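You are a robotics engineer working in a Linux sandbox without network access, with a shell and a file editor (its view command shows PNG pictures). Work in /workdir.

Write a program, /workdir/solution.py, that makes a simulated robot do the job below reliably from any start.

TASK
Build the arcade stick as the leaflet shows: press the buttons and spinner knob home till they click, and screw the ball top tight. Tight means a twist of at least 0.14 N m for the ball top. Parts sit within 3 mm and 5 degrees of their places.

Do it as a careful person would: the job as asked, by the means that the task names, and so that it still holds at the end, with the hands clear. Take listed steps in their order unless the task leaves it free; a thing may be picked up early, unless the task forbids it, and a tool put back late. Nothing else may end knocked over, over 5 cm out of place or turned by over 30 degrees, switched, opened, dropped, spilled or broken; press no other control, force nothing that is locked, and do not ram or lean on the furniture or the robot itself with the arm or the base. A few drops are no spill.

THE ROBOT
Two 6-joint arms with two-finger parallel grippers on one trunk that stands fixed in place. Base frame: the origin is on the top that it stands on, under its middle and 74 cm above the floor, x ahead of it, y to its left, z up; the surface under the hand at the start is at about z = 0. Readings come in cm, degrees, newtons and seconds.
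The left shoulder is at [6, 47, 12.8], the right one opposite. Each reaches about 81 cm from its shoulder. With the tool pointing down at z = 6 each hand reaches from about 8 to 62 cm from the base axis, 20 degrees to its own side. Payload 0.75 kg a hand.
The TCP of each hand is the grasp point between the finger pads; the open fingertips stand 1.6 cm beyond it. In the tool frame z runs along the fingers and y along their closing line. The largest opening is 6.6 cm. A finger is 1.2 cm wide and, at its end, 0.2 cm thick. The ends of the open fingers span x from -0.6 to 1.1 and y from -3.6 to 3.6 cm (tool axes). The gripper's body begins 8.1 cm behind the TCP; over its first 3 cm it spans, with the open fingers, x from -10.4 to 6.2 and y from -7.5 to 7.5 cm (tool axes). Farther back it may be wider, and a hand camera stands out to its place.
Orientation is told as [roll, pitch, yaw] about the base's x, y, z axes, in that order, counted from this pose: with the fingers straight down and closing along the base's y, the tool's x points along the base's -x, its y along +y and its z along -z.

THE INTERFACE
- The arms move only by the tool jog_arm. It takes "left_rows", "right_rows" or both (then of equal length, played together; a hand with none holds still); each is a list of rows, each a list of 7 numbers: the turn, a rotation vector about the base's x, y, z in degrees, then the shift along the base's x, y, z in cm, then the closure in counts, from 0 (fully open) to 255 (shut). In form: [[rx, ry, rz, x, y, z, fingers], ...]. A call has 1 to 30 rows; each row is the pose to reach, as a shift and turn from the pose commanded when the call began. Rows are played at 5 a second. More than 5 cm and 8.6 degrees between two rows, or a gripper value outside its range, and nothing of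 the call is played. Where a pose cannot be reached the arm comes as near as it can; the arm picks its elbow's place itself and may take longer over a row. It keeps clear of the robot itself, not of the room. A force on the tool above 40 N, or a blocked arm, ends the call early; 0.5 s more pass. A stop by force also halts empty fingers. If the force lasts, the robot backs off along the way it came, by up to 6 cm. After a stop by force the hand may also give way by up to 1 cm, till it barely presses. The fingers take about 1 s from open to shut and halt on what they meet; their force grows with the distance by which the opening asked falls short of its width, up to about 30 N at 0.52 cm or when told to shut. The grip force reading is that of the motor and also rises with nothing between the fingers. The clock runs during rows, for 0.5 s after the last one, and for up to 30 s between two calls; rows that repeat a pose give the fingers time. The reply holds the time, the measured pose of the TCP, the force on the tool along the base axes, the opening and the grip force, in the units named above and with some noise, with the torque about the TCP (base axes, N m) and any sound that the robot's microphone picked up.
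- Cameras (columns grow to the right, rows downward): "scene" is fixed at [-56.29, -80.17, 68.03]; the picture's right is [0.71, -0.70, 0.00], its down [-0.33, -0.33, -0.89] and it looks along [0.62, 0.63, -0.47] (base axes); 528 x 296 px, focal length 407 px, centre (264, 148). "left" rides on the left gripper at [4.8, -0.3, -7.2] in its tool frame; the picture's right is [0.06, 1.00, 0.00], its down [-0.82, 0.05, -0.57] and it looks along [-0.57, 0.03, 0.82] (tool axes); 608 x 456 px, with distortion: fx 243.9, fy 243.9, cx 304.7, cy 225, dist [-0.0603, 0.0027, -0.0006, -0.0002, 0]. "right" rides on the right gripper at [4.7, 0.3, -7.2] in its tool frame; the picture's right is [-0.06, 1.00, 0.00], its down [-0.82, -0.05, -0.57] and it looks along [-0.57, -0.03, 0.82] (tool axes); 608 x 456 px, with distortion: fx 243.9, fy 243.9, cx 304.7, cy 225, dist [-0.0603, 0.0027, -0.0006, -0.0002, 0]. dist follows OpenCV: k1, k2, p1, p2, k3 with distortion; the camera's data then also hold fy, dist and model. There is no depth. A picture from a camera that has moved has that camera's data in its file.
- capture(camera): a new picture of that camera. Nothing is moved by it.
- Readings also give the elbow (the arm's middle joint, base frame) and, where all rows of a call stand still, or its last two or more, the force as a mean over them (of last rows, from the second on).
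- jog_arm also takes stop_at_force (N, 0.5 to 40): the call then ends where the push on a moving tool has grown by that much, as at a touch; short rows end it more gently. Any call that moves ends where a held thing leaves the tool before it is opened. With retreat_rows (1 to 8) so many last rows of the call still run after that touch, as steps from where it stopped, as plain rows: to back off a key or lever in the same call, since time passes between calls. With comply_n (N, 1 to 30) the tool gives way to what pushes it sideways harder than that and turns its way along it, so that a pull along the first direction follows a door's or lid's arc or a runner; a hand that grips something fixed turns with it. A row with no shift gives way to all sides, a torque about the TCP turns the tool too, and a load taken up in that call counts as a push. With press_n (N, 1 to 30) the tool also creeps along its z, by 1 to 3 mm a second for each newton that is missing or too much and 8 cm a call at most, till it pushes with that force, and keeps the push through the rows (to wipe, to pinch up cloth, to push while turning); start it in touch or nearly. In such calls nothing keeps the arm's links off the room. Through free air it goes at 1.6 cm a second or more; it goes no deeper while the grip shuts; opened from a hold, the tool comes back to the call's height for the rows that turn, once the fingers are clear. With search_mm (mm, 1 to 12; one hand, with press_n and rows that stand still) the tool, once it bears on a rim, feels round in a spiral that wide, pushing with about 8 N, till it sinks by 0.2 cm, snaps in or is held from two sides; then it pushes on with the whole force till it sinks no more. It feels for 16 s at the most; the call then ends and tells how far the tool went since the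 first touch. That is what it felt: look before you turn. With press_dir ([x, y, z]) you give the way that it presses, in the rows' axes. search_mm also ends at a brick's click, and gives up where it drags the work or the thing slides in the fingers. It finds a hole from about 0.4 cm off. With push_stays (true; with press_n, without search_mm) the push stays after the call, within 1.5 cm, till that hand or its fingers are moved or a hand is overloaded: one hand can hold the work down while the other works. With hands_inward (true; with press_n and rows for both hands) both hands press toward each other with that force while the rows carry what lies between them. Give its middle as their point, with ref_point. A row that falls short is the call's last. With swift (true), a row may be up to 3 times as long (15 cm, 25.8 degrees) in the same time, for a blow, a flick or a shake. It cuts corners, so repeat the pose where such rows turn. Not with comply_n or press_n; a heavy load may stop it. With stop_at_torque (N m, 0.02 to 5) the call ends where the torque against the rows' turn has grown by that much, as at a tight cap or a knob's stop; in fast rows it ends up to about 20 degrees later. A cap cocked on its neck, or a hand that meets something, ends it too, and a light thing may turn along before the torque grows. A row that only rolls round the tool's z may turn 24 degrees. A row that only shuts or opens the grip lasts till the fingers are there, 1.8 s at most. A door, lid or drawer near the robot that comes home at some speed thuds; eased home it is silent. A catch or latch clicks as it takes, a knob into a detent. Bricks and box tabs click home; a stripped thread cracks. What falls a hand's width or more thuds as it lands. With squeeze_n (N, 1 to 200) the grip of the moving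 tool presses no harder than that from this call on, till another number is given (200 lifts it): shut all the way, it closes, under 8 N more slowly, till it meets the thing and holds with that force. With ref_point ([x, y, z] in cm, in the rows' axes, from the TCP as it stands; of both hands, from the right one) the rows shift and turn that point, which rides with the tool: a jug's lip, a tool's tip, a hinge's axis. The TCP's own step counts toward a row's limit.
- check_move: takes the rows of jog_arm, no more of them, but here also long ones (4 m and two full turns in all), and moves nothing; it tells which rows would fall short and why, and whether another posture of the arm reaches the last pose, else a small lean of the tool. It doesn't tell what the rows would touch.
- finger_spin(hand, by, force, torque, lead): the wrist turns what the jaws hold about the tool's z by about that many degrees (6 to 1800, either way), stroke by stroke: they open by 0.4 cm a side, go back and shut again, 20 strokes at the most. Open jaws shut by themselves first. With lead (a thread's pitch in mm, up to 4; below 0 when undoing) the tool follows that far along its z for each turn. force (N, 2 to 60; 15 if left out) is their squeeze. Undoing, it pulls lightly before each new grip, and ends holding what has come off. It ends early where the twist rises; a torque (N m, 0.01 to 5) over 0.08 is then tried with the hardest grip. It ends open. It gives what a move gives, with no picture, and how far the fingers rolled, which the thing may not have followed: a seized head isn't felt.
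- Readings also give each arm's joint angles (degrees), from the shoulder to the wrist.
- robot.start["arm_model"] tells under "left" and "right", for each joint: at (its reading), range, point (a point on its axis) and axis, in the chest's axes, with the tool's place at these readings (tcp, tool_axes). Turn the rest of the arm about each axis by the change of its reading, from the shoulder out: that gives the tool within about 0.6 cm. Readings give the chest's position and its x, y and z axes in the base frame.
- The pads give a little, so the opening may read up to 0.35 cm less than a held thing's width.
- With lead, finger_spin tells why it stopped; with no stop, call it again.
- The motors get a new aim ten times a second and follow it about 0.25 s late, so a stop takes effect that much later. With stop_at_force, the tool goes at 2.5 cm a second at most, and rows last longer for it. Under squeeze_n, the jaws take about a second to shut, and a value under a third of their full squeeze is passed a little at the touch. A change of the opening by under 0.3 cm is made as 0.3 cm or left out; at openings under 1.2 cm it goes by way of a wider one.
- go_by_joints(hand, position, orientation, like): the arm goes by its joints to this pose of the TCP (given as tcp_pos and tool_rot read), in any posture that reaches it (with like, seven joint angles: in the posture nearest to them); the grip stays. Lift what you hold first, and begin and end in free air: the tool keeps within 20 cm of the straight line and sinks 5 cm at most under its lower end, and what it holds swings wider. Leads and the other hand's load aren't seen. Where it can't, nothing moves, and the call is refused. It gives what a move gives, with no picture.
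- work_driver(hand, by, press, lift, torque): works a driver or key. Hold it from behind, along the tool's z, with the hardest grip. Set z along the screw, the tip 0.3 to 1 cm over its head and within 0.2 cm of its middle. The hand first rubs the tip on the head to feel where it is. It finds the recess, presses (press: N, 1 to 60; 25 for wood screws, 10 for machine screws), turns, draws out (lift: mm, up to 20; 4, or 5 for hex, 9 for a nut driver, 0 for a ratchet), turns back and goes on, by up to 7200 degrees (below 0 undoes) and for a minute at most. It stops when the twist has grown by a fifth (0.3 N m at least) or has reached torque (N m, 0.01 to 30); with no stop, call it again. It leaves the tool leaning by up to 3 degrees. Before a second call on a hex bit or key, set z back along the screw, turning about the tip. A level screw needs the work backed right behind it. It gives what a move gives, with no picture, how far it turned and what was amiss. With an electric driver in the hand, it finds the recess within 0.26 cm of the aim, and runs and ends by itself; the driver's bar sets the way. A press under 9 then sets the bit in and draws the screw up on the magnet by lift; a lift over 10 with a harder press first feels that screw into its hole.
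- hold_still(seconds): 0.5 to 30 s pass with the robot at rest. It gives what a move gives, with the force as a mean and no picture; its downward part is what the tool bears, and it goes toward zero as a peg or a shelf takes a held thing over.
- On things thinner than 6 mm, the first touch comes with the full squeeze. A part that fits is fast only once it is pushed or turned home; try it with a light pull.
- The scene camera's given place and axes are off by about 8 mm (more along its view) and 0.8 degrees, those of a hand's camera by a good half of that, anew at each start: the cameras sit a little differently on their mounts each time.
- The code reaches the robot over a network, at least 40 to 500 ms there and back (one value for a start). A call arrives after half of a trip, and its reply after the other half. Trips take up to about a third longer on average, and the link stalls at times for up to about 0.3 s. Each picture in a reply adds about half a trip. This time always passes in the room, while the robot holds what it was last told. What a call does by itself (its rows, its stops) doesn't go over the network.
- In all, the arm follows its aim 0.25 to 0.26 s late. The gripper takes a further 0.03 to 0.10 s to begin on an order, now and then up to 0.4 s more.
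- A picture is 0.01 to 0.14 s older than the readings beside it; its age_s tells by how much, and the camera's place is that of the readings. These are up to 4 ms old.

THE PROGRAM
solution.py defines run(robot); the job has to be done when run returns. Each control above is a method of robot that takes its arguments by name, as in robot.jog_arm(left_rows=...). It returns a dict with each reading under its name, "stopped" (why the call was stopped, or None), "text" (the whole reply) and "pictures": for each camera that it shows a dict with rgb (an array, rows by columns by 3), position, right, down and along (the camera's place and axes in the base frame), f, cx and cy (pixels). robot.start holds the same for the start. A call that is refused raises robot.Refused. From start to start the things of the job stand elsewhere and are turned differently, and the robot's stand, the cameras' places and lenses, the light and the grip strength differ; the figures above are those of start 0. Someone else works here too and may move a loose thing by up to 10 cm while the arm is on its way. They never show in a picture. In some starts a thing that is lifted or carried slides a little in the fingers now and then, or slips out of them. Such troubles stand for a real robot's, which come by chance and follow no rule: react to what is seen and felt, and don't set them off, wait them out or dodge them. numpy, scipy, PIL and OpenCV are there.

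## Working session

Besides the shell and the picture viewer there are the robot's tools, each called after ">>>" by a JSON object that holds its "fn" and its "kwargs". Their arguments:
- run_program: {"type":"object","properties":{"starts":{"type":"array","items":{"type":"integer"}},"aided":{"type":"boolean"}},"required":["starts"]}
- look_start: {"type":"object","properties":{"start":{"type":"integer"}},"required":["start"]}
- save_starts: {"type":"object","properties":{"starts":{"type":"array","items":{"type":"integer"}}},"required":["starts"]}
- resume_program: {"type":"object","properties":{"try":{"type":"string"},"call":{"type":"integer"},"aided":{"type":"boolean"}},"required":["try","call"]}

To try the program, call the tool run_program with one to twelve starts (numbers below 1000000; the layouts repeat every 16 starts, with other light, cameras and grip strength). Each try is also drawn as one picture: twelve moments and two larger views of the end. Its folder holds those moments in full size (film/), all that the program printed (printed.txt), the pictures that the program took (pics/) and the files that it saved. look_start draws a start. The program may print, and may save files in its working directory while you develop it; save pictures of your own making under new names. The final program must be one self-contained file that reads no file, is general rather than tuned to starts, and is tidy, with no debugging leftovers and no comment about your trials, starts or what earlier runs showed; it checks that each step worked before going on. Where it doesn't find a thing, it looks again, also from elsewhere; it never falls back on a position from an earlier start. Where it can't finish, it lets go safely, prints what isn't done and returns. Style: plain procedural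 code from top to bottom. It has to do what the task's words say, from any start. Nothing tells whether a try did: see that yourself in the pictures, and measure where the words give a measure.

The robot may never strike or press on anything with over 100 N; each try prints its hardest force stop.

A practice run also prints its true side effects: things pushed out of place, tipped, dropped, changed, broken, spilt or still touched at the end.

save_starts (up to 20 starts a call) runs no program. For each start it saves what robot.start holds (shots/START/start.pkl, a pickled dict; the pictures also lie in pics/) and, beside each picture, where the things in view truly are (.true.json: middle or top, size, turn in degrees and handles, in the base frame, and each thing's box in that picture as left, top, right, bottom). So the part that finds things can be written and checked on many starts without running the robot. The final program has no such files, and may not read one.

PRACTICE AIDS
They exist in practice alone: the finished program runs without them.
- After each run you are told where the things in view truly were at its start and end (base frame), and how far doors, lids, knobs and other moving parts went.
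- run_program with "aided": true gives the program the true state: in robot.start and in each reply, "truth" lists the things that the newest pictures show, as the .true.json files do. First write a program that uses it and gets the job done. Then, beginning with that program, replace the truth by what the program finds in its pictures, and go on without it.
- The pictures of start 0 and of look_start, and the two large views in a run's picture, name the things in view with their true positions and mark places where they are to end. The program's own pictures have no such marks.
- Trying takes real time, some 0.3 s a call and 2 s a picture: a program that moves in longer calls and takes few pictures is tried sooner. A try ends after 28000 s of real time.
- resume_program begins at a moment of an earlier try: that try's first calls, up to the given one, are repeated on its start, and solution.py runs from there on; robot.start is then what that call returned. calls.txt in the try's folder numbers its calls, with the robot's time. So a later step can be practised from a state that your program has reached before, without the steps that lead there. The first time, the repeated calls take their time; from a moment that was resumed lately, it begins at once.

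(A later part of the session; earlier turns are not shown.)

```bash
cd /workdir/dev; cat src/50_work.py
```

```text
# ---------------------------------------------------------------- taking and putting down

def is_holding(hand):
    part = S['held'][hand]
    return part is not None and S['grip'][hand] > 250 and S['reply'][hand + '_opening'] > 0.5 * GRIPS[part['kind']]['width']


def is_lying(part):
    return FALLEN < lean_of(part) < 165 * DEG


def held_pose(hand):
    return tool_pose(hand) @ S['held'][hand]['grip']


def see_held(hand, sunk=False):
    """Measures how the held part sits in the fingers. Returns the picture with the part masked, or None."""
    part, view = S['held'][hand], look(hand)
    whole = np.full_like(view['free'], 255)
    to_camera = inverse(mount(hand))
    shape, guess = part, part['guess']
    if sunk:
        shape, guess = dict(part, sunk=PANEL_Z - held_pose(hand)[2, 3]), part['grip']
    trials = [(0, 0, (0.02, 0.03, 0.02, 0.15, 0.1, 0.1)), (0.1, 0, (0.05, 0.25, 0.05, 0.3, 0.15, 0.4))]
    if part['kind'] in CREASES:
        trials += [(0.07, pitch, (0.03, 0.06, 0.02, 0.18, 0.1, 0.15)) for pitch in (0.13, -0.13, 0.3, -0.3, 0.5, -0.5)]
    fits = []
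    for handicap, pitch, doubts in trials:
        start = shifted(frame(turn([0, pitch, 0])) @ shifted(guess, -PADS), PADS)
        T, _, share = fit_part(view, to_camera @ start, spread_in(shifted(start, -PADS), doubts), shape, whole)
        fits.append((share - handicap, T))
    share, T = max(fits, key=lambda fit: fit[0])
    S['shares'] = fits[0][0], share
    if share < 0.42 or not is_holding(hand):
        return None
    part['grip'] = mount(hand) @ T
    if T is not fits[0][1] and not sunk:
        part['guess'] = part['grip']
    for _, pixels in hulls_of(view, T, shape):
        paint(view['free'], pixels, 0)
    return view


def see_underside(hand):
    """Shows the held ball to the other hand's camera till its hole is seen. Tells whether that may be where it was thought."""
    ball, side = S['held'][hand], 1 if hand == 'left' else -1
    other, viewing = HANDS[side > 0], attitude(side * 90 * DEG, 54 * DEG)
    want_opening(other, 6.6)
    for aside, tilt, roll in ((0, 62, 0), (8, 15, 0), (8, 15, 105), (8, 15, -140)):
        shown = frame(attitude(-side * 90 * DEG, tilt * DEG) @ spin(side * roll * DEG), [22, side * aside, 30])
        travel(hand, shown)
        if not aside:
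            move(other, frame(viewing, apply(shown, [0, 0, 16]) - viewing @ mount(other)[:3, 3]))
        view = look(other)
        camera, pose = camera_pose(view), held_pose(hand)
        T, _, share = fit_part(view, inverse(camera) @ pose, np.diag(np.square([0.001] * 3 + [0.7] * 3)), ball, view['free'])
        if S['ball axis'] is not None:
            S['ball axis'] = pose[:3, 2]
        if not is_holding(hand) or (share > 0.4 and see_hole(view, dict(ball, pose=camera @ T))):
            break
    park(other)
    if S['ball axis'] is None or not is_holding(hand):
        return False
    change = swing(UP, pose[:3, :3].T @ S['ball axis'])
    ball['grip'] = ball['guess'] = ball['grip'] @ frame(change, 1.55 * (UP - change @ UP))
    return norm(rotvec(change)) < 8 * DEG


def pick_up(hand, part, T):
    """Takes a part with the tool's axes as in T, after a close look. Tells whether it is in the hand."""
    kind = part['kind']
    want_opening(hand, GRIPS[kind]['take'])
    if not travel(hand, raised(T, 5)):
        S['failed'].append(T)
        for other in S['parts']:
            other['tries'] += apart(other, part) < 1
        return False
    view = look(hand)
    see_case(view)
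    note_parts(view, {0, PANEL_Z if part['level'] == PANEL_Z else 0})
    found = min((other for other in S['parts'] if alike(other['colour'], part['colour']) and other['time'] == view['time']),
                key=lambda other: apart(other, part), default=None)
    if found is None or apart(found, part) > 2:
        S['failed'] += [T] * (found is None)
        S['parts'] = [other for other in S['parts'] if apart(other, part) > 1 or not alike(other['colour'], part['colour'])]
        if found is None or apart(found, part) > 11:
            look_near(hand, middle_of(part), part['colour'])
        return False
    seen = taken_as(found, kind)
    if kind == 'sleeve' and seen['pose'][:3, 2] @ part['pose'][:3, 2] < 0:
        seen = dict(seen, pose=resting(kind, middle_of(seen), -seen['pose'][:3, 2], seen['level']))
    if (found['kind'] != kind or angle_between(seen['pose'][:3, 2], part['pose'][:3, 2]) > 20 * DEG
            or is_lying(seen) != is_lying(part)):
        return False
    veer = swing(*(other['pose'][:3, 2] * [1, 1, 0] for other in (part, seen))) if is_lying(part) else np.eye(3)
    T = holding_pose(seen, veer @ T[:3, :3])
    if not (lower(hand, T, (3, 1.6, 0.7, 0.3, 0)) and set_grip(hand, 0)
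            and abs(S['reply'][hand + '_opening'] - GRIPS[kind]['width']) < 0.4):
        S['failed'].append(T)
        found['tries'] += 1
        set_grip(hand, GRIPS[kind]['take'])
        rise(hand, 4)
        return False
    grip = inverse(tool_pose(hand)) @ seen['pose']
    grip[1, 3] -= apply(grip, [0, 0, GRIPS[kind]['height']])[1]
    forget(found)
    S['held'][hand] = dict(seen, grip=grip, guess=grip)
    rise(hand, 3)
    return is_holding(hand)


def let_go(hand, opening, level):
    """Opens the fingers and notes the part as loose where it is."""
    part = dict(S['held'][hand], pose=held_pose(hand), level=level, votes=1.0, scale=6)
    if lean_of(part) < (FALLEN if part['kind'] in ('ball', 'sleeve') else 33 * DEG):
        part['pose'] = resting(part['kind'], middle_of(part), UP, level)
    if part['kind'] == 'ball':
        S['ball axis'] = None if S['ball axis'] is None else part['pose'][:3, 2]
        S['ball guess'] = tool_pose(hand)[:3, 1]
    set_grip(hand, opening)
    S['held'][hand] = None
    S['parts'].append(part)
    return part


def set_down(hand, R, spot):
    """Puts the held part on a free spot."""
    part = S['held'][hand]

    def aim():
        turned = R @ part['grip'][:3, :3]
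        return frame(R, resting(part['kind'], spot[:3], turned[:, 2], spot[2])[:3, 3] - R @ part['grip'][:3, 3])
    if not travel(hand, raised(aim(), 3.5)):
        S['failed'].append(aim())
        return
    view = see_held(hand)
    if view:
        see_case(view)
    if is_holding(hand):
        lower(hand, aim(), (2, 1, 0.5, 0.2, -0.1))
        let_go(hand, GRIPS[part['kind']]['take'], spot[2])
        rise(hand, 4)


# ---------------------------------------------------------------- fitting

def height_and_miss(pose, place):
    """How high a part's foot is over the panel, and how far it is off the axis of its place."""
    away = pose[:3, 3] - seat_pose(place, 0)[:3, 3]
    return away[2], norm(away[:2])


def enter(hand, place, R):
    """Sets the held part into or onto its seat. Tells whether it went in straight."""
    part = S['held'][hand]
    seat, gripped = SEATS[part['kind']], GRIPS[part['kind']]['height']

    def aim():
        # A press drifts away from the shoulder, so the aim lies a little towards it.
        mouth = seat_pose(place, seat['mouth'])[:3, 3]
        upright = swing(R @ part['grip'][:3, 2], UP) @ R
        return frame(upright, mouth - upright @ part['grip'][:3, 3] - spin(bearing(hand, mouth)) @ [0.06, 0, 0])

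    def watch(sunk=False):
        view = see_held(hand, sunk)
        return view is not None and keep_case_in_sight(view) and is_clear()

    def is_clear():
        gap = gaps(aim()[None], gripper_points(S['reply'][hand + '_opening']), PANEL_Z, others())
        return gap.min() > -0.6 and angle_between(R @ part['grip'][:3, 2], UP) < 25 * DEG
    if not (is_clear() and travel(hand, raised(aim(), 3)) and watch() and lower(hand, aim(), (1.8, 1.0))
            and watch() and lower(hand, aim(), (0.6, 0.35))):
        return False
    for _ in range(5):
        lower(hand, aim(), (0.2,))
        away = held_pose(hand)[:3, 3] - (aim() @ part['grip'])[:3, 3]
        if away[2] < -0.25 or (away[2] < 0.28 and norm(away[:2]) < 0.07):
            break
    stay(hand, 12, press_n=3)
    height, miss = height_and_miss(held_pose(hand), place)
    if height > seat['entered'] - 0.1 and miss < 0.28:
        stay(hand, 3, press_n=4, search_mm=3)
    doubt_case(0.1, 0.3 * DEG)
    if not watch(sunk=True):
        return False
    height, miss = height_and_miss(held_pose(hand) @ frame(None, gripped * UP), place)
    S['entered'] = height - gripped, miss, angle_between(held_pose(hand)[:3, 2], UP) / DEG
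    return height - gripped < seat['entered'] and miss < 0.4


def see_seated(hand, part, place):
    """Looks at a part that was let go at its place. Returns its foot's height, or None if it is not there."""
    view = look(hand)
    seat, whole = SEATS[part['kind']], view['free'].copy()
    shape = dict(part, sunk=-seat['free'])
    heights = (seat['home'] + 0.1, seat['free']) if part['kind'] in CLICKING else (seat['home'],)
    for height in heights:
        for _, pixels in hulls_of(view, inverse(camera_pose(view)) @ seat_pose(place, height), shape):
            paint(view['free'], pixels, 0)
    keep_case_in_sight(view)
    camera = camera_pose(view)
    spread = np.diag(np.square([0.03, 0.03, 0.001, 0.04, 0.04, 0.3]))
    fits = [fit_part(view, inverse(camera) @ seat_pose(place, height), spread, shape, whole) for height in heights]
    T, _, share = max(fits, key=lambda fit: fit[2])
    height, miss = height_and_miss(camera @ T, place)
    S['seated'] = height - seat['home'], miss, share
    return height if share > 0.5 and miss < 0.3 else None


def note_fall(part):
    S['upset'].add((part['kind'], part['colour']))
    if part['kind'] == 'ball':
        S['ball axis'] = None


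def has_fallen(hand, part, place):
    """Looks whether a part that was let go at its place lies beside it."""
    note_fall(part)
    view = look(hand)
    note_parts(view, (PANEL_Z,))
    S['parts'] = [other for other in S['parts'] if height_and_miss(frame(None, middle_of(other)), place)[1] > 1.2]
    return any(other['time'] == view['time'] and alike(other['colour'], part['colour']) for other in S['parts'])


def press_home(hand, part, place, R, inward):
    """Presses a button or the knob with the shut fingertips until it clicks. Tells whether it did.

    The fingertips' lowest corner is set down a little inward of the middle, towards the shoulder.
    """
    set_grip(hand, 0)
    top = seat_pose(place, SEATS[part['kind']]['free'] + SHAPES[part['kind']][-1][-1][1])[:3, 3]
    top -= spin(bearing(hand, top)) @ [inward, 0, 0]
    corner = [0.4 - np.clip(2 * R[2, 0], -0.25, 0.25), 0, 1.6]
    lower(hand, frame(R, top - R @ corner), (1.6, 0.8, 0.3, 0))
    way = push_way(hand)
    for force in (8, 14, 20, 25, 30, 30):
        if 'snap' in S['heard']:
            break
        stay(hand, 7, press_n=force, press_dir=way)
    stay(hand, 6, press_n=1, press_dir=way)
    doubt_case(0.15, 0.4 * DEG)
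    rise(hand, 3)
    set_grip(hand, 4.8)
    return 'snap' in S['heard']


def spin_ball(hand, part, way):
    """Screws the ball top on or off, stroke by stroke, setting the open hand back on its middle in between.

    Returns after how many degrees the twist rose, or None if it never did.
    """
    for turned in range(0, 2100, STROKE):
        reply = call('finger_spin', hand=hand, by=way * STROKE, force=15, torque=TIGHT, lead=way * PITCH)
        why = reply['stopped'] or ''
        want_opening(hand, GRIPS['ball']['leave'])
        if 'torque asked' in why:
            return turned
        if 'nothing' in why:
            break
        now = tool_pose(hand)
        goal = holding_pose(dict(part, pose=seat_pose('ball', SEATS['ball']['free'])), swing(now[:3, 2], -UP) @ now[:3, :3])
        goal = shifted(goal, 0.2 * goal[:3, 0])
        if norm(goal[:3, 3] - now[:3, 3]) > 0.3 or angle_between(now[:3, 2], -UP) > 2.5 * DEG:
            stay(hand, 3)
            rise(hand, goal[2, 3] + 1.2 - now[2, 3])
            lower(hand, goal, (0.8, 0.4, 0.15))
    return None


def take_back(hand, part, T, opening):
    """Takes a part that did not go home out of its seat again, with the tool at T."""
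    want_opening(hand, opening)
    if travel(hand, raised(T, 3.5)) and lower(hand, T, (2, 1, 0.4, 0)):
        if part['kind'] != 'ball' or spin_ball(hand, part, -1) is None:
            set_grip(hand, 0)
    S['held'][hand] = part
    if not is_holding(hand):
        set_grip(hand, opening)
    rise(hand, 3)


def install(hand, place, R):
    """Fits the held part. Tells whether it is home. One that slips out over its seat may have fallen into it."""
    part = S['held'][hand]
    kind, seat = part['kind'], SEATS[part['kind']]
    S['heard'] = ''
    part['tries'] += 1
    for _ in range(4):
        entered = enter(hand, place, R)
        if entered or not is_holding(hand):
            break
        rise(hand, 3)
    release, opening = tool_pose(hand), GRIPS[kind]['leave']
    if entered:
        fast = kind != 'ball' or (spin_ball(hand, part, 1) or 0) > 720
        forget(let_go(hand, opening, PANEL_Z))
        rise(hand, 3.5)
    elif is_holding(hand) or height_and_miss(release, place)[1] > 5:
        S['upset'].add((kind, part['colour']))
        return False
    else:
        release, opening = holding_pose(dict(part, pose=seat_pose(place, seat['free'] + 0.8)), R), GRIPS[kind]['take']
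        fast = kind != 'ball'
        forget(let_go(hand, opening, PANEL_Z))
        travel(hand, raised(release, 3))
    height = see_seated(hand, part, place)
    if height is None and has_fallen(hand, part, place):
        return False
    if kind in CLICKING and height is not None:
        fast = any(press_home(hand, part, place, R, inward) for inward in (0.12, 0.4, -0.15))
        height = seat['home']
    if not fast or height is None or height > seat['home'] + 0.3:
        take_back(hand, part, release, opening)
        return False
    S['fitted'][place] = part
    S['doubts'] = 0
    return True


def free_hand(hand):
    """Puts down what the hand still holds, or looks for what it has lost. Tells whether the hand is empty."""
    part = S['held'][hand]
    if part and is_holding(hand):
        side, back, _ = rotvec(swing(DOWN @ part['grip'][:3, 2], UP))
        leans = np.clip(-back, -42 * DEG, 48 * DEG), np.clip(side, -14 * DEG, 14 * DEG)
        spots = free_spots(dict(part, pose=held_pose(hand)), (hand,))[:200:4]
        holds = [(*best_hold(hand, set_at(part, spot), leans, 'take', None, 20), spot) for spot in spots]
        for cost, T, spot in sorted(holds, key=lambda hold: max(hold[0], 3)):
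            if np.isfinite(cost) and is_holding(hand):
                set_down(hand, T[:3, :3], spot)
    if S['held'][hand] and not is_holding(hand):
        S['held'][hand] = None
        note_fall(part)
        look_near(hand, tool_pose(hand)[:3, 3], part['colour'])
    return S['held'][hand] is None


def do_step(kind, colour, place):
    """Fetches and fits one part, trying anew from wherever things stand after a setback."""
    surveys = 0
    for _ in range(40):
        part = choose(kind, colour, place)
        part = part and taken_as(part, kind)
        plan = part and (plan_turn(part) if lean_of(part) > FALLEN else plan_carry(part, place))
        if not plan or S['doubts'] > 2:
            surveys += 1
            if surveys > 3:
                return False
            survey(surveys)
            continue
        hand, take, put, spot = plan
        if pick_up(hand, part, take) and (kind != 'ball' or see_underside(hand)):
            if spot is not None:
                set_down(hand, put[:3, :3], spot)
            elif install(hand, place, put[:3, :3]):
                return True
            else:
                S['failed'].append(put)
        if not free_hand(hand):
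            return False
    return False


def run(robot):
    set_up(robot)
    for hand in HANDS:
        azimuth, radius, height, *turns = polar(hand, read_pose(hand))
        play(hand, line(read_pose(hand), pose_at(hand, [azimuth, min(radius, 40), max(height, 27), *turns]), 3))
    steps = list(STEPS)
    if survey(0) or survey(1):
        while steps and do_step(*steps[0]):
            steps.pop(0)
    park(S['busy'])
    for kind, colour, place in steps:
        print('Not done:', colour, kind, 'at', place)
```

```bash
cd /workdir/dev; cat src/28_plan.py src/30_motion.py
```

```text
# ---------------------------------------------------------------- planning round the obstacles

def gripper_points(opening):
    """Balls that fill the gripper, as x, y, z in the tool frame and radius; those of the fingertips have none."""
    balls = []
    for back in (0, 0.4, 0.9, 1.6, 2.5, 3.6, 5, 6.5, 8):
        for x in np.linspace(-0.4 * back, 0.9 + 0.17 * back, 3):
            balls += [(x, side * (opening / 2 + 0.25 + 0.42 * back), 1.6 - back, 0.08 * back) for side in (-1, 1)]
    for x in np.linspace(-9.9, 5.7, 7):
        for y in np.linspace(-7, 7, 7):
            if abs(y) < 3 or abs(x) < 5:
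                balls += [(x, y, z, 1.5) for z in (-9, -12)]
    return np.array(balls + [(5.5, y, -7.2, 2.2) for y in (-1.5, 1.5)] + [(0, 0, z, 5.5) for z in (-16, -20)])


def box_gap(T, points, half_length, half_width, top):
    x, y, z = np.moveaxis(apply(inverse(T), points), -1, 0)
    return np.max([np.abs(x) - half_length, np.abs(y) - half_width, z - top], 0)


def gaps(poses, balls, level, parts):
    """For each tool pose, its distance from each obstacle. The fingertips may come close to the level worked on."""
    points = np.einsum('nij,kj->nki', poses[:, :3, :3], balls[:, :3]) + poses[:, None, :3, 3]
    tips = 1.2 * (balls[:, 3] < 0.1)
    solids = [points[..., 2] + tips * (level == 0), 71 - points[..., 0],
              box_gap(case_pose(), points, 16.3, 10.3, 0) + tips * (level == PANEL_Z)]
    if S['board'] is not None:
        solids.append(box_gap(S['board'], points, 9.5, 2.7, 1.2 if level == PEG_Z else 2.4) + tips * (level == PEG_Z))
    if S['leaflet'] is not None:
        x, y, z = np.moveaxis(apply(inverse(S['leaflet']), points), -1, 0)
        solids.append(np.max([z * np.cos(LEAFLET_LEAN) - x * np.sin(LEAFLET_LEAN), np.abs(y) - 21, z - 27], 0) - 0.5)
    columns = posts() + [(-1.5, 0, 4.3, 70)] + [(*S['shoulder'][hand][:2], 5, 17) for hand in HANDS]
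    columns += [(*seat_pose('knob', 0)[:2, 3], 0.4, PANEL_Z + 1.5), (*seat_pose('ball', 0)[:2, 3], 0.5, PANEL_Z + 3.6)]
    for place, part in S['fitted'].items():
        home = seat_pose(place, SEATS[part['kind']]['home'])
        columns += [(*home[:2, 3], *np.max(piece, 0) + [0, home[2, 3]]) for piece in SHAPES[part['kind']][-2:]]
    for part in parts:
        radius = np.vstack(SHAPES[part['kind']])[:, 0].max() + (0.2 if part['pose'][2, 2] > 0.9 else 0.8)
        columns.append((*middle_of(part)[:2], radius, 2 * middle_of(part)[2] - part['level'] + 0.2))
    low, high = points.min((0, 1)), points.max((0, 1))
    for x, y, radius, top in columns:
        if low[2] < top + 8 and np.all(np.abs(np.clip([x, y], low[:2], high[:2]) - [x, y]) < radius + 8):
            solids.append(np.maximum(np.hypot(points[..., 0] - x, points[..., 1] - y) - radius, points[..., 2] - top))
    return np.min(np.array(solids) - balls[:, 3], -1).T


def others(without=None):
    """The loose parts that are surely there."""
    return [part for part in S['parts'] if part is not without and part['votes'] > (0 if part['colour'] in HUES else 0.3)]


def room_at(points, level, parts):
    """How far it is sideways from points on a level to the nearest obstacle."""
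    poses = np.array([frame(None, [x, y, 0]) for x, y in points[:, :2]])
    return np.delete(gaps(poses, np.zeros((1, 4)), None, parts), [0, 2] if level else [0], 1).min(1)


def strain(hand, poses):
    """For each tool pose, a cost that grows towards the limits of the arm and is endless beyond them."""
    upper, fore, palm = S['links']
    fingers = poses[:, :3, 2]
    reach = poses[:, :3, 3] - palm * fingers - S['shoulder'][hand]
    span = np.linalg.norm(reach, axis=1)
    slope = np.arcsin(reach[:, 2] / span) - np.arccos(np.clip((fore ** 2 + span ** 2 - upper ** 2) / (2 * fore * span), -1, 1))
    outward = unit(reach * [1, 1, 0])
    forearm = outward * np.cos(slope)[:, None] + UP * np.sin(slope)[:, None]
    pitch = np.arccos(np.sum(forearm * fingers, 1))
    hinge = unit(np.cross(forearm, fingers))
    twist = np.arccos(np.clip(np.sum(hinge * np.cross(UP, outward), 1), -1, 1))
    roll = np.arccos(np.clip(np.sum(hinge * poses[:, :3, 1], 1), -1, 1))
    cost = np.maximum(span - 53, 0) ** 2 / 14 + np.maximum(20 - span, 0) ** 2 / 30 + 0.25 * roll ** 2 + twist ** 2
    away = np.linalg.norm((poses[:, :3, 3] - S['shoulder'][hand])[:, :2], axis=1)
    room = away - 14 - np.minimum(5.5 * roll, 4.5) - 6 * np.sum(fingers * outward, 1)
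    room += 0.5 * np.maximum(poses[:, 2, 3] - 5, 0)
    cost += np.maximum(3 - room, 0) ** 2
    ok = (span < upper + fore - 1.29) & (room > 0) & (pitch > 14 * DEG) & (pitch < 119 * DEG)
    ok &= (roll < 150 * DEG) & (twist < 75 * DEG)
    return np.where(ok, cost, np.inf)


def costs_of(hand, poses, opening, level, without=None):
    """What each of some tool poses costs in strain, in nearness to obstacles and in likeness to one that failed."""
    poses = np.array(poses)
    cost = np.maximum(strain(hand, poses), strain(hand, poses + frame(None, 5 * UP) - np.eye(4)))
    able = np.isfinite(cost)
    if able.any():
        gap = gaps(poses[able], gripper_points(opening), level, others(without))
        crowding = np.sum(3 * np.maximum(1.1 - gap, 0) ** 2 + 40 * np.maximum(0.1 - gap, 0), 1)
        cost[able] += np.where(gap.min(1) < -0.6, np.inf, crowding)
    failures = sum((np.linalg.norm(poses[:, :3, 3] - T[:3, 3], axis=1) < 2.5)
                   & (np.sum(poses[:, :3, :3] * T[:3, :3], (1, 2)) > 1 + 2 * np.cos(25 * DEG)) for T in S['failed'])
    return cost + 4 * failures ** 2


def holding_pose(part, R):
    """The tool's pose, with the axes R, for holding a part."""
    grip = GRIPS[part['kind']]
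    T = frame(R, apply(part['pose'], [0, 0, grip['height']]) - R @ [0.25, 0, grip['depth']])
    lowest = apply(T, box_points([0, -grip['take'] / 2, 1.6], [0.9, grip['take'] / 2, 1.6], 2))[:, 2].min()
    floor = 0 if part['level'] == PEG_Z else part['level']
    return raised(T, max(floor + (-0.05 if part['kind'] == 'washer' else 0.15) - lowest, 0))


def lean_of(part):
    return angle_between(part['pose'][:3, 2], UP)


def best_hold(hand, part, leans, opening, without, yaw_step=10):
    """The cost and the pose of the best way to hold an upright part with the tool leaning so.

    On the panel, the camera should face the panel's middle.
    """
    poses = np.array([holding_pose(part, attitude(yaw, *leans)) for yaw in np.arange(0, 360, yaw_step) * DEG])
    cost = costs_of(hand, poses, GRIPS[part['kind']][opening], part['level'], without)
    if part['level'] == PANEL_Z:
        cost += np.maximum(box_gap(case_pose(), poses[:, :3, 3] + 7 * poses[:, :3, 0], 11, 5, 99), 0) ** 2 / 30
    return cost.min(), poses[cost.argmin()]


def free_spots(part, hands):
    """Spots on the table and on the panel where these hands may set a part down, the best first: x, y, level, cost."""
    table = grid_of(np.arange(8, 50, 2.0), np.arange(-42, 43, 2.0), 0).reshape(-1, 3)
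    panel = apply(case_pose(), grid_of(np.arange(-13, 13.1, 1.3), np.arange(-7.6, 7.7, 1.9), 0).reshape(-1, 3))
    holes = np.array([seat_pose(place, 0)[:3, 3] for place in HOLES])
    panel = panel[np.linalg.norm(panel[:, None] - holes, axis=-1).min(1) > 3.6]
    spots = []
    for points, level, least in ((table, 0, 3.5), (panel, PANEL_Z, 2.2)):
        room = room_at(points, level, others(part))
        cost = 0.1 * level + 0.2 * np.maximum(7 - room, 0) + 0.003 * np.linalg.norm(points - middle_of(part), axis=1)
        spots += list(np.c_[points[:, :2], np.full(len(points), level), cost][room > least])
    spots = np.array(spots)
    radii = np.linalg.norm(spots[:, None, :2] - np.array([S['shoulder'][hand][:2] for hand in hands]), axis=-1)
    return spots[np.argsort(np.sum(np.maximum(np.abs(radii - 42) - 9, 0) ** 2, 1) / 14 + spots[:, 3])]


def set_at(part, spot, axis=UP):
    return dict(part, level=spot[2], pose=resting(part['kind'], spot[:3], axis, spot[2]))


def plan_carry(part, place):
    """How to bring an upright part to its place, or to a spot from which a hand can.

    Returns the hand, its pose for taking, its pose for putting, and the spot, which is None for the place itself.
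    """
    goal = dict(part, level=PANEL_Z, pose=seat_pose(place, SEATS[part['kind']]['free']))
    ways = [(hand, (tilt * DEG, side * DEG)) for hand in HANDS for side in (0, -15, 15)
            for tilt in (0, 7, 14, 22, 30, 40, -12, -24)]
    square = [way for way in ways if way[1][1] == 0]
    takes = {way: best_hold(way[0], part, way[1], 'take', part) for way in ways}
    puts = {way: best_hold(way[0], goal, way[1], 'leave', part) for way in square}
    take_cost = {way: takes[way][0] + np.sum(np.square(np.array(way[1]) / [30, 10] / DEG)) for way in ways}
    put_cost = {way: puts[way][0] + (way[1][0] / ((1 if place == 'ball' else 15) * DEG)) ** 2 for way in square}
    way = min(square, key=lambda way: take_cost[way] + put_cost[way])
    best = take_cost[way] + put_cost[way], (way[0], takes[way][1], puts[way][1], None)
    penalty = 50 if part['kind'] == 'washer' else 2
    if best[0] > min(take_cost.values()) + min(put_cost.values()) + penalty:
        firsts, seconds = (sorted(cost, key=cost.get)[:4] for cost in (take_cost, put_cost))
        for spot in free_spots(part, (firsts[0][0], seconds[0][0]))[:12]:
            holds = {way: best_hold(way[0], set_at(part, spot), way[1], 'take', part, 20) for way in set(firsts + seconds)}
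            way = min(firsts, key=lambda way: take_cost[way] + holds[way][0])
            cost = take_cost[way] + holds[way][0] + min(holds[way][0] + put_cost[way] for way in seconds) + spot[3]
            if cost + penalty < best[0]:
                best = cost + penalty, (way[0], takes[way][1], holds[way][1], spot)
    S['cost'] = best[0]
    return best[1] if np.isfinite(best[0]) else None


def plan_turn(part):
    """How to turn a fallen part towards upright: it is taken with the tool tilted one way and set down with it
    tilted the other way. Returns the same as plan_carry.
    """
    axis, lean = part['pose'][:3, 2], lean_of(part)
    enough = 0 if lean < 110 * DEG else lean / 2 if part['kind'] == 'ball' else 90 * DEG
    yaws = np.arctan2(axis[1], axis[0]) + np.arange(0, 360, 30 if lean > 165 * DEG else 180) * DEG
    tilts = np.arange(-42, 50, 7) * DEG
    opening = GRIPS[part['kind']]['take']
    best = (np.inf, None)
    for hand in HANDS:
        takes = np.array([holding_pose(part, attitude(yaw, tilt)) for yaw in yaws for tilt in tilts])
        take_cost = costs_of(hand, takes, opening, part['level'], part)
        if np.isinf(take_cost.min()):
            continue
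        in_tool = takes[:, :3, :3].transpose(0, 2, 1) @ axis
        left = np.arccos(np.clip(in_tool @ np.array([attitude(0, tilt)[2] for tilt in tilts]).T, -1, 1))
        turn_cost = take_cost[:, None] + (np.maximum(left - enough, 0) / (8 * DEG)) ** 2
        spots = free_spots(part, (hand,))
        for spot in spots[spots[:, 2] == 0][:40:5]:
            puts = [best_hold(hand, set_at(part, spot), (tilt, 0), 'take', part, 30) for tilt in tilts]
            cost = turn_cost + [put[0] for put in puts] + spot[3]
            take, put = np.unravel_index(cost.argmin(), cost.shape)
            if cost.min() < best[0]:
                best = cost.min(), (hand, takes[take], puts[put][1], spot)
    S['cost'] = best[0]
    return best[1]


# ---------------------------------------------------------------- moving

def call(control, **arguments):
    try:
        S['reply'] = getattr(S['robot'], control)(**arguments)
    except S['robot'].Refused:
        return dict(S['reply'], stopped='refused')
    S['heard'] += ' '.join(line for line in S['reply']['text'].split('\n') if 'heard' in line)
    return S['reply']


def play(hand, reads, **options):
    """Moves through poses, given as they should read, passing over any out of reach. Tells whether it got to the last."""
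    reads, start, skipped = list(reads), read_pose(hand), 0
    while reads:
        rows = [[*map(float, rotvec(T[:3, :3] @ start[:3, :3].T) / DEG), *map(float, T[:3, 3] - start[:3, 3]),
                 S['grip'][hand]] for T in reads[:30]]
        reply = call('jog_arm', **{hand + '_rows': rows}, **options)
        if reply['stopped']:
            return False
        short = re.search(r'out of reach.*?row (\d+)', reply['text'])
        if not short:
            start, reads = reads[len(rows) - 1], reads[len(rows):]
            continue
        start, reads, skipped = read_pose(hand), reads[int(short[1]):], skipped + 1
        if not reads or skipped > 10:
            return False
        reads[:1] = line(start, reads[0], 4)
    return True


def stay(hand, rows, **options):
    return play(hand, [read_pose(hand)] * rows, **options)


def line(a, b, step):
    """Poses on the straight way from a to b."""
    rotation, shift = rotvec(b[:3, :3] @ a[:3, :3].T), b[:3, 3] - a[:3, 3]
    count = int(max(norm(shift) / step, norm(rotation) / (6 * DEG))) + 1
    return [frame(turn(rotation * k) @ a[:3, :3], a[:3, 3] + shift * k) for k in np.arange(1, count + 1) / count]


def nudge(hand, shift, rotation=(0, 0, 0), step=0.6, **options):
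    read = read_pose(hand)
    return play(hand, line(read, frame(turn(rotation) @ read[:3, :3], read[:3, 3] + shift), step), **options)


def lower(hand, T, heights):
    """Comes down on the pose T in steps, which keeps the joints' friction on one side."""
    for height in heights:
        now = tool_pose(hand)
        shift, rotation = T[:3, 3] + height * UP - now[:3, 3], rotvec(T[:3, :3] @ now[:3, :3].T)
        shift[2] = min(shift[2], -0.08)
        if not nudge(hand, shift, rotation * (norm(rotation) > 0.7 * DEG)):
            return False
    return True


def rise(hand, height):
    goal = tool_pose(hand)[2, 3] + height
    for _ in range(4):
        missing = goal - tool_pose(hand)[2, 3]
        if missing < 0.5:
            break
        nudge(hand, (missing + 0.5) * UP)


def push_way(hand):
    """The way to press in so that the soft joints give a force straight down."""
    T = read_pose(hand)
    axes, points = joint_axes(hand, T)
    J = np.cross(axes, T[:3, 3] + 1.6 * T[:3, 2] - points)
    return [*map(float, unit(unit(J.T @ (J @ -UP / STIFFNESS)) - 0.5 * UP))]


def want_opening(hand, opening):
    S['grip'][hand] = int(np.clip(round((6.6 - opening) * 38.4), 0, 255))


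def set_grip(hand, opening):
    want_opening(hand, opening)
    return stay(hand, 6)


def look(hand):
    return make_view(hand, S['robot'].capture(camera=hand)['pictures'][hand])


def bearing(hand, point):
    reach = np.asarray(point)[:2] - S['shoulder'][hand][:2]
    return np.arctan2(reach[1], reach[0])


def attitude(yaw, tilt=0.0, side=0.0):
    """The tool's axes with its camera behind it as seen along yaw, the fingers pointing ahead by tilt and aside."""
    return spin(yaw) @ turn([side, -tilt, 0]) @ DOWN


def polar(hand, T):
    """A pose as seen from the shoulder: bearing, radius, height, roll of the wrist and lean of the tool."""
    azimuth = bearing(hand, T[:3, 3])
    R = spin(-azimuth) @ T[:3, :3]
    lean = swing(-UP, R[:, 2])
    upright = lean.T @ R @ DOWN
    return np.r_[azimuth, norm((T[:3, 3] - S['shoulder'][hand])[:2]), T[2, 3],
                 np.arctan2(upright[1, 0], upright[0, 0]), rotvec(lean)[:2]]


def pose_at(hand, q):
    place = S['shoulder'][hand] * [1, 1, 0] + [q[1] * np.cos(q[0]), q[1] * np.sin(q[0]), q[2]]
    return frame(spin(q[0]) @ turn([q[4], q[5], 0]) @ spin(q[3]) @ DOWN, place)


def within_reach(hand, T):
    """A pose drawn towards the shoulder as far as the arm's length asks."""
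    upper, fore, palm = S['links']
    reach = T[:3, 3] - palm * T[:3, 2] - S['shoulder'][hand]
    most = np.sqrt(max((upper + fore - 1.3) ** 2 - reach[2] ** 2, 1))
    return shifted(T, -max(norm(reach[:2]) - most, 0) * unit(reach * [1, 1, 0]))


def arc(hand, corners):
    """Poses on the way round the shoulder through some polar poses, with a short rest at each."""
    poses = []
    for a, b in zip(corners, corners[1:]):
        d = np.abs(b - a)
        count = int(np.ceil(max(norm([d[0] * max(a[1], b[1]), d[1], d[2]]) / 3.2,
                                (abs(b[0] + b[3] - a[0] - a[3]) + norm(d[4:]) + 0.5 * d[0]) / (7 * DEG))))
        poses += [pose_at(hand, a + (b - a) * min(k / count, 1)) for k in range(1, count + 2) if count]
    return [within_reach(hand, T) for T in poses]


def route(hand, goal):
    """The lowest way to a pose that keeps the gripper and what it holds clear of everything."""
    balls = gripper_points(max(S['reply'][hand + '_opening'], 6.6 - S['grip'][hand] / 38.4))
    if S['held'][hand]:
        balls = np.vstack([balls, [*apply(S['held'][hand]['grip'], [0, 0, 1.2]), 1.9]])
    first, last = polar(hand, tool_pose(hand)), polar(hand, goal)
    best = (np.inf, None)
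    for radius in (99, 44, 32):
        for height in np.arange(min(first[2], last[2]), 31, 2) if min(first[2], last[2]) < 31 else [31]:
            ends = [np.r_[q[:2], max(q[2], height), q[3:]] for q in (first, last)]
            inner = [np.r_[q[0], min(q[1], radius), q[2:]] for q in ends]
            cruise = np.array(arc(hand, [ends[0], *inner, ends[1]]) or [goal])
            gap = gaps(cruise, balls, None, others()).min()
            cost = 4 * max(2.5 - gap, 0) ** 2 + 0.1 * height + 0.02 * len(cruise)
            cost += 20 * np.isinf(strain(hand, cruise)).mean()
            if cost < best[0]:
                best = cost, [first, ends[0], *inner, ends[1], last]
            if gap > 2.5:
                break
    return arc(hand, best[1]) or [goal]


def move(hand, goal):
    """Brings a hand to a pose in free air. Tells whether it got there."""
    if not play(hand, [read_of(hand, T) for T in route(hand, goal)]):
        return False
    return norm(tool_pose(hand)[:3, 3] - goal[:3, 3]) < 3


def travel(hand, goal):
    """Moves a hand after the other has made room."""
    if S['busy'] != hand:
        park(S['busy'])
    S['busy'] = hand
    return move(hand, goal)


def park(hand):
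    move(hand, pose_at(hand, [0, 30, 24, 0, 0, 0]))
```

```bash
cd /workdir/dev; cat src/40_look.py src/26_detect.py
```

```text
# ---------------------------------------------------------------- looking round

def tour(round_number):
    """Pictures from above all of the table. Each round takes them from slightly other places."""
    views = []
    aside = (0, -12, 10)[round_number % 3]
    for hand, side in zip(HANDS, (1, -1)):
        want_opening(hand, 6.6)
        for azimuth, radius, height, roll, tilt in SURVEY:
            travel(hand, pose_at(hand, [side * (azimuth + aside) * DEG, radius, height, side * roll * DEG, 0, -tilt * DEG]))
            views.append(look(hand))
    return views


def calibrate(views):
    """Finds the case in a tour's pictures and learns the arms' errors from it. Tells whether it was found."""
    for hand in HANDS:
        for view in [view for view in views if view['hand'] == hand][:4]:
            see_fingers(view)
    central = sorted(views, key=lambda view: norm(on_level(view, np.array([304, 100]), PANEL_Z)[:2] - [30, 0]))
    for view in central[:10]:
        match, where = find_case(view)
        if match > 0.55:
            place_case(where)
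            if see_case(view):
                break
    else:
        return False
    caught, used = {view['hand']}, {view['time']}
    for view in central + central:
        if view['time'] not in used:
            forget_local_error(view['hand'], view['read'])
            if see_case(view) if view['hand'] in caught else catch_case(view):
                caught.add(view['hand'])
                used.add(view['time'])
    for hand in HANDS:
        forget_local_error(hand, frame())
    return True


def survey(round_number):
    """Finds the case, the leaflet, the loose parts and the peg board anew. Tells whether the case was found."""
    views = tour(round_number)
    S['doubts'] = 0
    if not calibrate(views):
        return False
    match, leaflet = find_leaflet([view for k, view in enumerate(views) if k % len(SURVEY) in (3, 4)])
    if match > 0.5:
        S['leaflet'] = leaflet
    S['parts'] = []
    for view in views:
        note_parts(view, (0, PANEL_Z) if round_number else (0,))
    washers = [part for part in S['parts'] if part['kind'] == 'washer' and part['level'] == PEG_Z]
    if washers and S['board'] is None:
        S['board'] = find_board(views, max(washers, key=lambda part: part['match'])['pose'])
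    return True


def keep_case_in_sight(view):
    """Checks the case's place with a picture, allowing for its having slid a little."""
    if see_case(view, 0.6) is not False:
        return True
    before = S['P'].copy()
    doubt_case(0.7, 2 * DEG)
    if see_case(view):
        return True
    S['P'] = before
    S['doubts'] += 1
    return False


def choose(kind, colour, place):
    """The loose part that is most likely the one asked for."""
    def doubt(part):
        way = norm(middle_of(part) - seat_pose(place, 0)[:3, 3])
        return ((part['kind'] != kind) - min(part['votes'], 0.6) - 0.3 * (part['level'] == PANEL_Z)
                + 0.002 * way + 0.2 * part['tries'])
    return min((part for part in S['parts'] if alike(part['colour'], colour)
                and (part['kind'] == kind or part['scale'] < CLOSE)), key=doubt, default=None)


def look_near(hand, point, colour):
    """Looks from higher up round a point at which a part went missing, until one of its colour turns up."""
    known = [part for part in S['parts'] if alike(part['colour'], colour) and part['votes'] > 0.2]
    want_opening(hand, 6.6)
    radius = norm(point[:2] - S['shoulder'][hand][:2])
    for back, roll in ((6, 0), (2, 60), (2, -60), (14, 0)):
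        travel(hand, pose_at(hand, [bearing(hand, point), np.clip(radius - back, 18, 48), 20, roll * DEG, 0, 0]))
        view = look(hand)
        see_case(view)
        note_parts(view, (0, PANEL_Z))
        if any(alike(part['colour'], colour) and part['votes'] > 0.2 and all(apart(part, old) > 2 for old in known)
               for part in S['parts']):
            return


# ---------------------------------------------------------------- finding the loose parts

def middle_of(part):
    return apply(part['pose'], [0, 0, SHAPES[part['kind']][-1][-1][1] / 2])


def resting(kind, middle, axis, level):
    """The pose of a part whose middle is over a point and which touches a level."""
    rim = np.vstack(SHAPES[kind])
    axis = unit(axis)
    foot = np.asarray(middle) - axis * rim[-1, 1] / 2
    foot[2] = level - np.min(rim[:, 1] * axis[2] - rim[:, 0] * np.hypot(*axis[:2]))
    return frame(swing(UP, axis), foot)


def colour_map(view, colour):
    """How much each pixel looks like a colour, from 0 to 1."""
    if colour not in view:
        hue, saturation, value = cv2.split(cv2.cvtColor(balanced(view), cv2.COLOR_RGB2HSV))
        own, width = HUES[colour]
        view[colour] = (np.clip(saturation / 0.7, 0, 1) * np.clip((value - 0.1) / 0.1, 0, 1)
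                        * np.clip(2 - np.abs((hue - own + 180) % 360 - 180) / width, 0, 1))
    return view[colour]


def edge_map(view):
    """For each pixel, the tensor of the fine steps in shade: xx, xy and yy."""
    if 'edges' not in view:
        shade = cv2.GaussianBlur(np.log(balanced(view) + 0.1), (0, 0), 0.6)
        down, right = np.gradient(shade - cv2.GaussianBlur(shade, (0, 0), 4), axis=(0, 1))
        tensor = np.stack([right * right, right * down, down * down], -1).mean(2)
        view['edges'] = cv2.GaussianBlur(tensor, (0, 0), 0.7)
    return view['edges']


def edge_along(view, pixels, normals):
    """How clearly an edge with these normals runs through the pixels, from -1 to 1."""
    xx, xy, yy = np.moveaxis(sample(edge_map(view), pixels), -1, 0)
    across = np.abs(normals[:, 0] ** 2 * xx + 2 * normals[:, 0] * normals[:, 1] * xy + normals[:, 1] ** 2 * yy)
    return (np.sqrt(across) - np.sqrt(np.abs(xx + yy - across))) / (np.sqrt(xx + yy) + 0.004)


def outline_match(view, part, reach):
    """Slides a part's outline over the picture. Returns how well it matches at best, and the shift in pixels."""
    T = inverse(camera_pose(view)) @ part['pose']
    points, normals = outline(view, T, part)
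    coloured = part['colour'] in HUES
    if not coloured:
        rims = np.vstack([ring(*rim, 40) for rim in FACE_RIMS[part['kind']][int(inverse(T)[2, 3] > 1)]])
        points, normals = np.vstack([points, rims]), np.vstack([normals, ring_normals(view, T, rims)])
    steps = np.linspace(-reach, reach, 2 * min(int(reach), 9 if coloured else 30) + 1)
    shifts = grid_of(steps, steps, 0)[..., :2].reshape(-1, 2)
    pixels = project(view, apply(T, points)) + shifts[:, None]
    seen = is_set(view['free'], pixels)
    if coloured:
        layer, gap = colour_map(view, part['colour']), normals * max(1.3, reach / 9, 0.11 * view['f'] / T[2, 3])
        step = np.clip((sample(layer, pixels - gap) - sample(layer, pixels + gap)) / 0.6, -1, 1)
        weights = np.ones((len(points), 1))
    else:
        step = 1.8 * edge_along(view, pixels, normals)
        weights = (normals @ ring(1, 0, 12)[:6, :2].T) ** 4
    by_direction = (step * seen) @ weights / np.maximum(seen @ weights, 0.7 * weights.sum(0))
    match = (by_direction.mean(1) + by_direction.min(1)) / 2
    return match.max(), shifts[match.argmax()]


def settle_on(view, part, reach):
    """Moves a guessed part, by up to `reach`, to where its outline matches the picture."""
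    middle, camera = middle_of(part), camera_pose(view)
    away = apply(inverse(camera), middle)
    slid, shift = outline_match(view, part, reach * view['f'] / away[2])
    pose = shifted(part['pose'], on_level(view, pixels_of(view, middle) + shift, middle[2]) - middle)
    turns = [0.06, 0.06, 0.25] if lean_of(part) > FALLEN else [0.002] * 3
    shifts = [0.3, 0.3, 0.4] if part['kind'] == 'ball' else [0.2, 0.2, 0.15]
    doubt = spread_in(shifted(pose, -apply(pose, [0, 0, 1])), turns + shifts)
    T, _, share = fit_part(view, inverse(camera) @ pose, doubt, part, view['free'])
    part = dict(part, pose=camera @ T, time=view['time'], scale=view['f'] / norm(away))
    match = outline_match(view, part, 0)[0]
    if part['colour'] not in HUES and match < slid - 0.03:
        part['pose'], match = pose, slid
    part['match'] = 0.75 * match + 0.25 * share - face_misfit(view, part)
    u, v, _ = apply(inverse(case_pose()), middle_of(part))
    if part['level'] == PANEL_Z and part['colour'] not in HUES and u > LETTERS[0] and v < LETTERS[1]:
        part['match'] -= 0.35
    if part['kind'] == 'ball':
        seen = middle_of(part)
        part['match'] -= 0.3 * max(abs(seen[2] - middle[2]) - 0.6, 0)
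        part['pose'] = shifted(part['pose'], on_level(view, pixels_of(view, seen), middle[2]) - seen)
    return part


def face_misfit(view, part):
    """How much speaks against a part in what lies inside its outline.

    A washer has a hole and the knob a bore in its underside; a button has a crease round its plunger and an edge round its foot.
    """
    def on_ring(layer, radius, z):
        return sample(layer, pixels_of(view, apply(part['pose'], ring(radius, z, 24))))
    kind = part['kind']
    if kind == 'washer':
        return 0.5 * np.mean(on_ring(colour_map(view, 'red'), 0.4, 0.2))
    eye = unit(apply(inverse(part['pose']), camera_pose(view)[:3, 3]) - UP)
    if kind not in CLICKING or -0.3 < eye[2] < (0.3 if kind == 'knob' else 0.5):
        return 0.06
    light, near = balanced(view).max(-1) + 0.01, ring(1, 0, 24) @ eye > 0
    if kind == 'knob':
        inner, outer = (np.log([on_ring(light, radius, 1.8 * (eye[2] > 0)) for radius in radii])
                        for radii in ((0.05, 0.15, 0.25), (0.55, 0.7)))
        part['bore'] = max(inner.max() - outer.max(), outer.min() - inner.min())
        bore = np.clip(part['bore'] / 0.12, 0, 1)
        return 0.06 + 0.3 * (bore if eye[2] > 0 else 1 - bore) * min(part['scale'] / 13, 1) ** 2
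    if eye[2] > 0:
        radius = SHAPES[kind][2][0][0]
        wall = np.min([on_ring(light, radius + out, 2.05) for out in (-0.04, 0.04)], 0)
        beside = np.minimum(on_ring(light, radius - 0.25, 2.4), on_ring(light, radius + 0.27, 1.96))
        part['crease'] = np.median((1 - wall / beside)[near])
        evidence = part['crease'] / 0.06 - 0.7 * (part['colour'] in HUES or part['scale'] > CLOSE)
    else:
        radius = SHAPES[kind][0][0][0]
        deep, face, wall = (np.log(on_ring(light, radius + out, z)) for out, z in ((-0.5, 0), (-0.17, 0), (0.1, 0.25)))
        evidence = np.mean((np.abs(face - wall) - 1.5 * np.abs(face - deep))[near]) / 0.05
    return 0.2 * np.clip(1 - evidence, 0, 1.5 if part['colour'] == 'white' else 1) * np.clip(part['scale'] / 13, 0.7 * (part['colour'] == 'white'), 1) ** 2


def identify(view, pixel, colours, level):
    """The part that explains best what the picture shows round a pixel."""
    def guess(kind, colour, axis, under=level):
        part = dict(kind=kind, colour=colour, level=under, pose=resting(kind, [0, 0, 0], axis, under))
        middle = middle_of(part)
        return dict(part, pose=shifted(part['pose'], on_level(view, pixel, middle[2]) - middle))
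    kinds = sorted({(kind, colour) for kind, colour, place in STEPS if colour in colours and place not in S['fitted']})
    if not kinds:
        return None
    guesses = [guess(kind, colour, UP) for kind, colour in kinds]
    if level == 0 and ('washer', 'red') in kinds:
        guesses.append(guess('washer', 'red', UP, PEG_Z))
    reach = 0.6 if colours[0] in HUES else 1.9
    best = max((settle_on(view, part, reach) for part in guesses), key=lambda part: part['match'])
    upset = S['upset'].intersection(kinds)
    if best['match'] > (0.72 if best.get('crease', 0) > 0.12 else 0.86) or (best['scale'] < CLOSE and not upset):
        return best
    fallen = [guess(kind, colour, axis) for kind, colour in kinds for lean in np.array(FALLS.get(kind, ())) * DEG
              for axis in ring(np.sin(lean), np.cos(lean), 1 if lean > 3 else 16)]
    for part in sorted(fallen, key=lambda part: -outline_match(view, part, reach * best['scale'])[0])[:8]:
        part = settle_on(view, part, reach)
        part['match'] -= 0.03 if (part['kind'], part['colour']) in upset else 0.22
        best = max(best, part, key=lambda part: part['match'])
    return best


def seeds(view, mask, level):
    """Pixels at which a part may stand on a level, each with the colours that it may have."""
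    camera = camera_pose(view)[:3, 3]
    span = min(1.3 * (camera[2] - level), 40)
    grid = grid_of(*(np.arange(c - span, c + span, 0.25) for c in camera[:2]), level + 1.3)
    pixels = pixels_of(view, grid)
    valid = (is_set(mask, pixels) & (np.linalg.norm((grid - camera)[..., :2], axis=-1) < span)
             & (grid[..., 0] > -12) & (grid[..., 0] < 70) & (np.abs(grid[..., 1]) < 72))
    found, coloured = [], np.zeros(valid.shape, bool)
    for colour in HUES:
        patch = (sample(colour_map(view, colour), pixels) > (0.55 if colour == 'red' else 0.7)) & valid
        coloured |= patch
        patch = ndimage.binary_fill_holes(patch if level else ndimage.binary_closing(patch))
        patch = ndimage.binary_opening(patch, iterations=2 if level else 1)
        labels, count = ndimage.label(patch)
        found += [(pixels[labels == k].mean(0), (colour,)) for k in range(1, count + 1)
                  if 0.5 < np.sum(labels == k) / 16 < 25]
    shade = cv2.GaussianBlur(balanced(view)[..., 1], (0, 0), 0.8)
    least = 1.25 * np.median(sample(shade, pixels[valid])) if level and valid.any() else 0.35
    bright = (sample(shade, pixels) > least) & (sample(balanced(view), pixels).std(-1) < 0.08)
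    steep = np.hypot(*np.gradient(np.log(shade + 0.05))).astype(np.float32)
    busy = ndimage.binary_opening(bright, iterations=2) if level else np.clip(sample(steep, pixels) / 0.02 - 0.4, 0, 1)
    busy = np.float32(busy * (bright & valid & ~ndimage.binary_dilation(coloured, iterations=4)))
    blob = cv2.GaussianBlur(busy, (0, 0), 4) - cv2.GaussianBlur(busy, (0, 0), 9)
    peaks = (blob == ndimage.maximum_filter(blob, 17)) & (blob > (0.2 if level else 0.13)) & valid
    return found + [(pixel, ('white', 'grey')) for pixel in pixels[peaks]]


def is_likely(view, part):
    """Whether a part shows in full and, if it has no colour to tell it by, stands free on the table."""
    inside = np.vstack([ring(0.9 * r, z, 12) for r, z in np.vstack(SHAPES[part['kind']])])
    pixels = pixels_of(view, apply(part['pose'], inside))
    if is_set(view['free'], pixels).mean() < 0.8 or part['match'] < 0.45:
        return False
    if part['colour'] in HUES:
        return True
    values = sample(balanced(view), pixels)
    if np.mean((values.min(1) > 0.7 * values.max(1) - 0.03) & (values.max(1) > (0.07 if part['level'] else 0.25))) < 0.9:
        return False
    if part['level']:
        taken = [seat_pose(place, 0)[:2, 3] for place, other in S['fitted'].items() if other['colour'] not in HUES]
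        return (box_gap(case_pose(), middle_of(part), 15, 9.5, 99) < 0
                and all(norm(middle_of(part)[:2] - seat) > 2.4 for seat in taken))
    around = sample(balanced(view)[..., 1], pixels_of(view, ring(3.2, -0.5, 32) + middle_of(part)))
    on_table = np.mean(around > 0.6 * max(around.max(), 0.85)) > 0.6 or (part['match'] > 0.55 and part['scale'] > CLOSE)
    return on_table and room_at(middle_of(part)[None], 0, [])[0] > 0.8


def panel_mask(view):
    """The part of the picture in which a loose part may be seen on the panel."""
    outside = np.full_like(view['free'], 255)
    blank_out(view, outside, apply(case_pose(), box_points([-15.5, -9.7, 1.3], [15.5, 9.7, 1.3], 9)))
    mask = view['free'] & ~outside
    for place, part in S['fitted'].items():
        home = seat_pose(place, SEATS[part['kind']]['home'])
        rims = [ring(radius + 0.25, max(z, PANEL_Z - home[2, 3]), 16) for radius, z in np.vstack(SHAPES[part['kind']])]
        blank_out(view, mask, apply(home, np.vstack(rims)))
    return mask


def apart(a, b):
    return norm((middle_of(a) - middle_of(b))[:2])


def alike(colour, other):
    return colour == other or (colour not in HUES and other not in HUES)


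def forget(part):
    S['parts'] = [other for other in S['parts'] if other is not part]


def note_parts(view, levels=(0,)):
    """Brings the list of loose parts up to date with a picture."""
    camera = camera_pose(view)[:3, 3]
    for level in levels:
        mask = panel_mask(view) if level else table_mask(view)
        starts = seeds(view, mask, level)
        known = [old for old in S['parts'] if (old['level'] == PANEL_Z) == (level == PANEL_Z)]
        for old in known:
            pixel, scale = pixels_of(view, middle_of(old)), view['f'] / norm(middle_of(old) - camera)
            if scale > CLOSE and is_set(mask, pixel[None])[0] and all(norm(pixel - at) > scale for at, _ in starts):
                starts.append((pixel, [colour for colour in COLOURS if alike(colour, old['colour'])]))
        found = [identify(view, pixel, colours, level) for pixel, colours in starts]
        found = sorted((part for part in found if part and is_likely(view, part)), key=lambda part: part['match'])
        for old in known:
            away = middle_of(old) - camera
            if (norm(away[:2]) < min(-1.1 * away[2], 35)
                    and is_set(mask, pixels_of(view, middle_of(old) + ring(2.2, 0, 12))).all()
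                    and not any(apart(old, part) < 2.5 and alike(old['colour'], part['colour']) for part in found)):
                old['votes'] -= 0.2 if norm(away) > view['f'] / CLOSE else 0.6
        for part in found:
            same = [old for old in S['parts'] if apart(old, part) < 2.5 and alike(old['colour'], part['colour'])]
            votes = min(part['match'] - 0.42 + sum(max(old['votes'], 0) for old in same), 1.0)
            best = part if part['scale'] > CLOSE else max([part] + same, key=lambda p: p['scale'] * (p['match'] - 0.4))
            if part['kind'] == 'ball' and part['scale'] > CLOSE:
                see_hole(view, part)
            for old in same:
                forget(old)
            S['parts'].append(dict(best, votes=votes, tries=max((old['tries'] for old in same), default=0)))
    S['parts'] = [part for part in S['parts'] if part['votes'] > 0]


def see_hole(view, ball):
    """Tells whether the ball's hole shows. Notes how the ball lies, or that this is not known if the hole ought to show."""
    camera = camera_pose(view)[:3, 3]
    centre = apply(ball['pose'], [0, 0, 1.55])
    across = grid_of(*[np.linspace(-0.9, 0.9, 61)] * 2, 0)
    inside = np.linalg.norm(across, axis=-1) < 0.9
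    across[..., 2] = np.sqrt(np.maximum(1 - np.sum(across ** 2, -1), 0))
    directions = across @ swing(UP, camera - centre).T
    pixels = pixels_of(view, centre + 1.55 * directions)
    inside &= is_set(view['free'], pixels)
    red = sample(balanced(view)[..., 0], pixels)
    around = cv2.morphologyEx(red, cv2.MORPH_CLOSE, cv2.getStructuringElement(cv2.MORPH_ELLIPSE, (19, 19)))
    dark = np.where(inside, cv2.GaussianBlur(red, (0, 0), 1.5) / (around + 0.02), 1)
    ball['dark'] = dark.min()
    if dark.min() < 0.52:
        labels = ndimage.label(dark < (dark.min() + 1) / 2)[0]
        S['ball axis'] = -unit(directions[labels == labels.flat[dark.argmin()]].mean(0))
        S['upset'].add(('ball', 'red'))
    elif S['ball axis'] is not None and angle_between(S['ball axis'], centre - camera) < 35 * DEG:
        S['ball axis'] = None
    return dark.min() < 0.52


def taken_as(part, kind):
    """A seen part as one of a kind.

    A button over a hole sits half in it. A ball whose hole was not found has it where it was not looked for.
    """
    if kind in ('large', 'small') and part['level'] == PANEL_Z:
        for place in HOLES:
            if place not in S['fitted'] and norm((middle_of(part) - seat_pose(place, 0)[:3, 3])[:2]) < 1.2:
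                return dict(part, kind=kind, pose=seat_pose(place, -0.6))
    if kind == part['kind'] != 'ball':
        return part
    axis = UP if kind != 'ball' else S['ball axis']
    if axis is None:
        axis = S['ball guess']
    level = part['level'] if kind == 'washer' or part['level'] != PEG_Z else 0
    return dict(part, kind=kind, level=level, pose=resting(kind, middle_of(part), axis, level))
```

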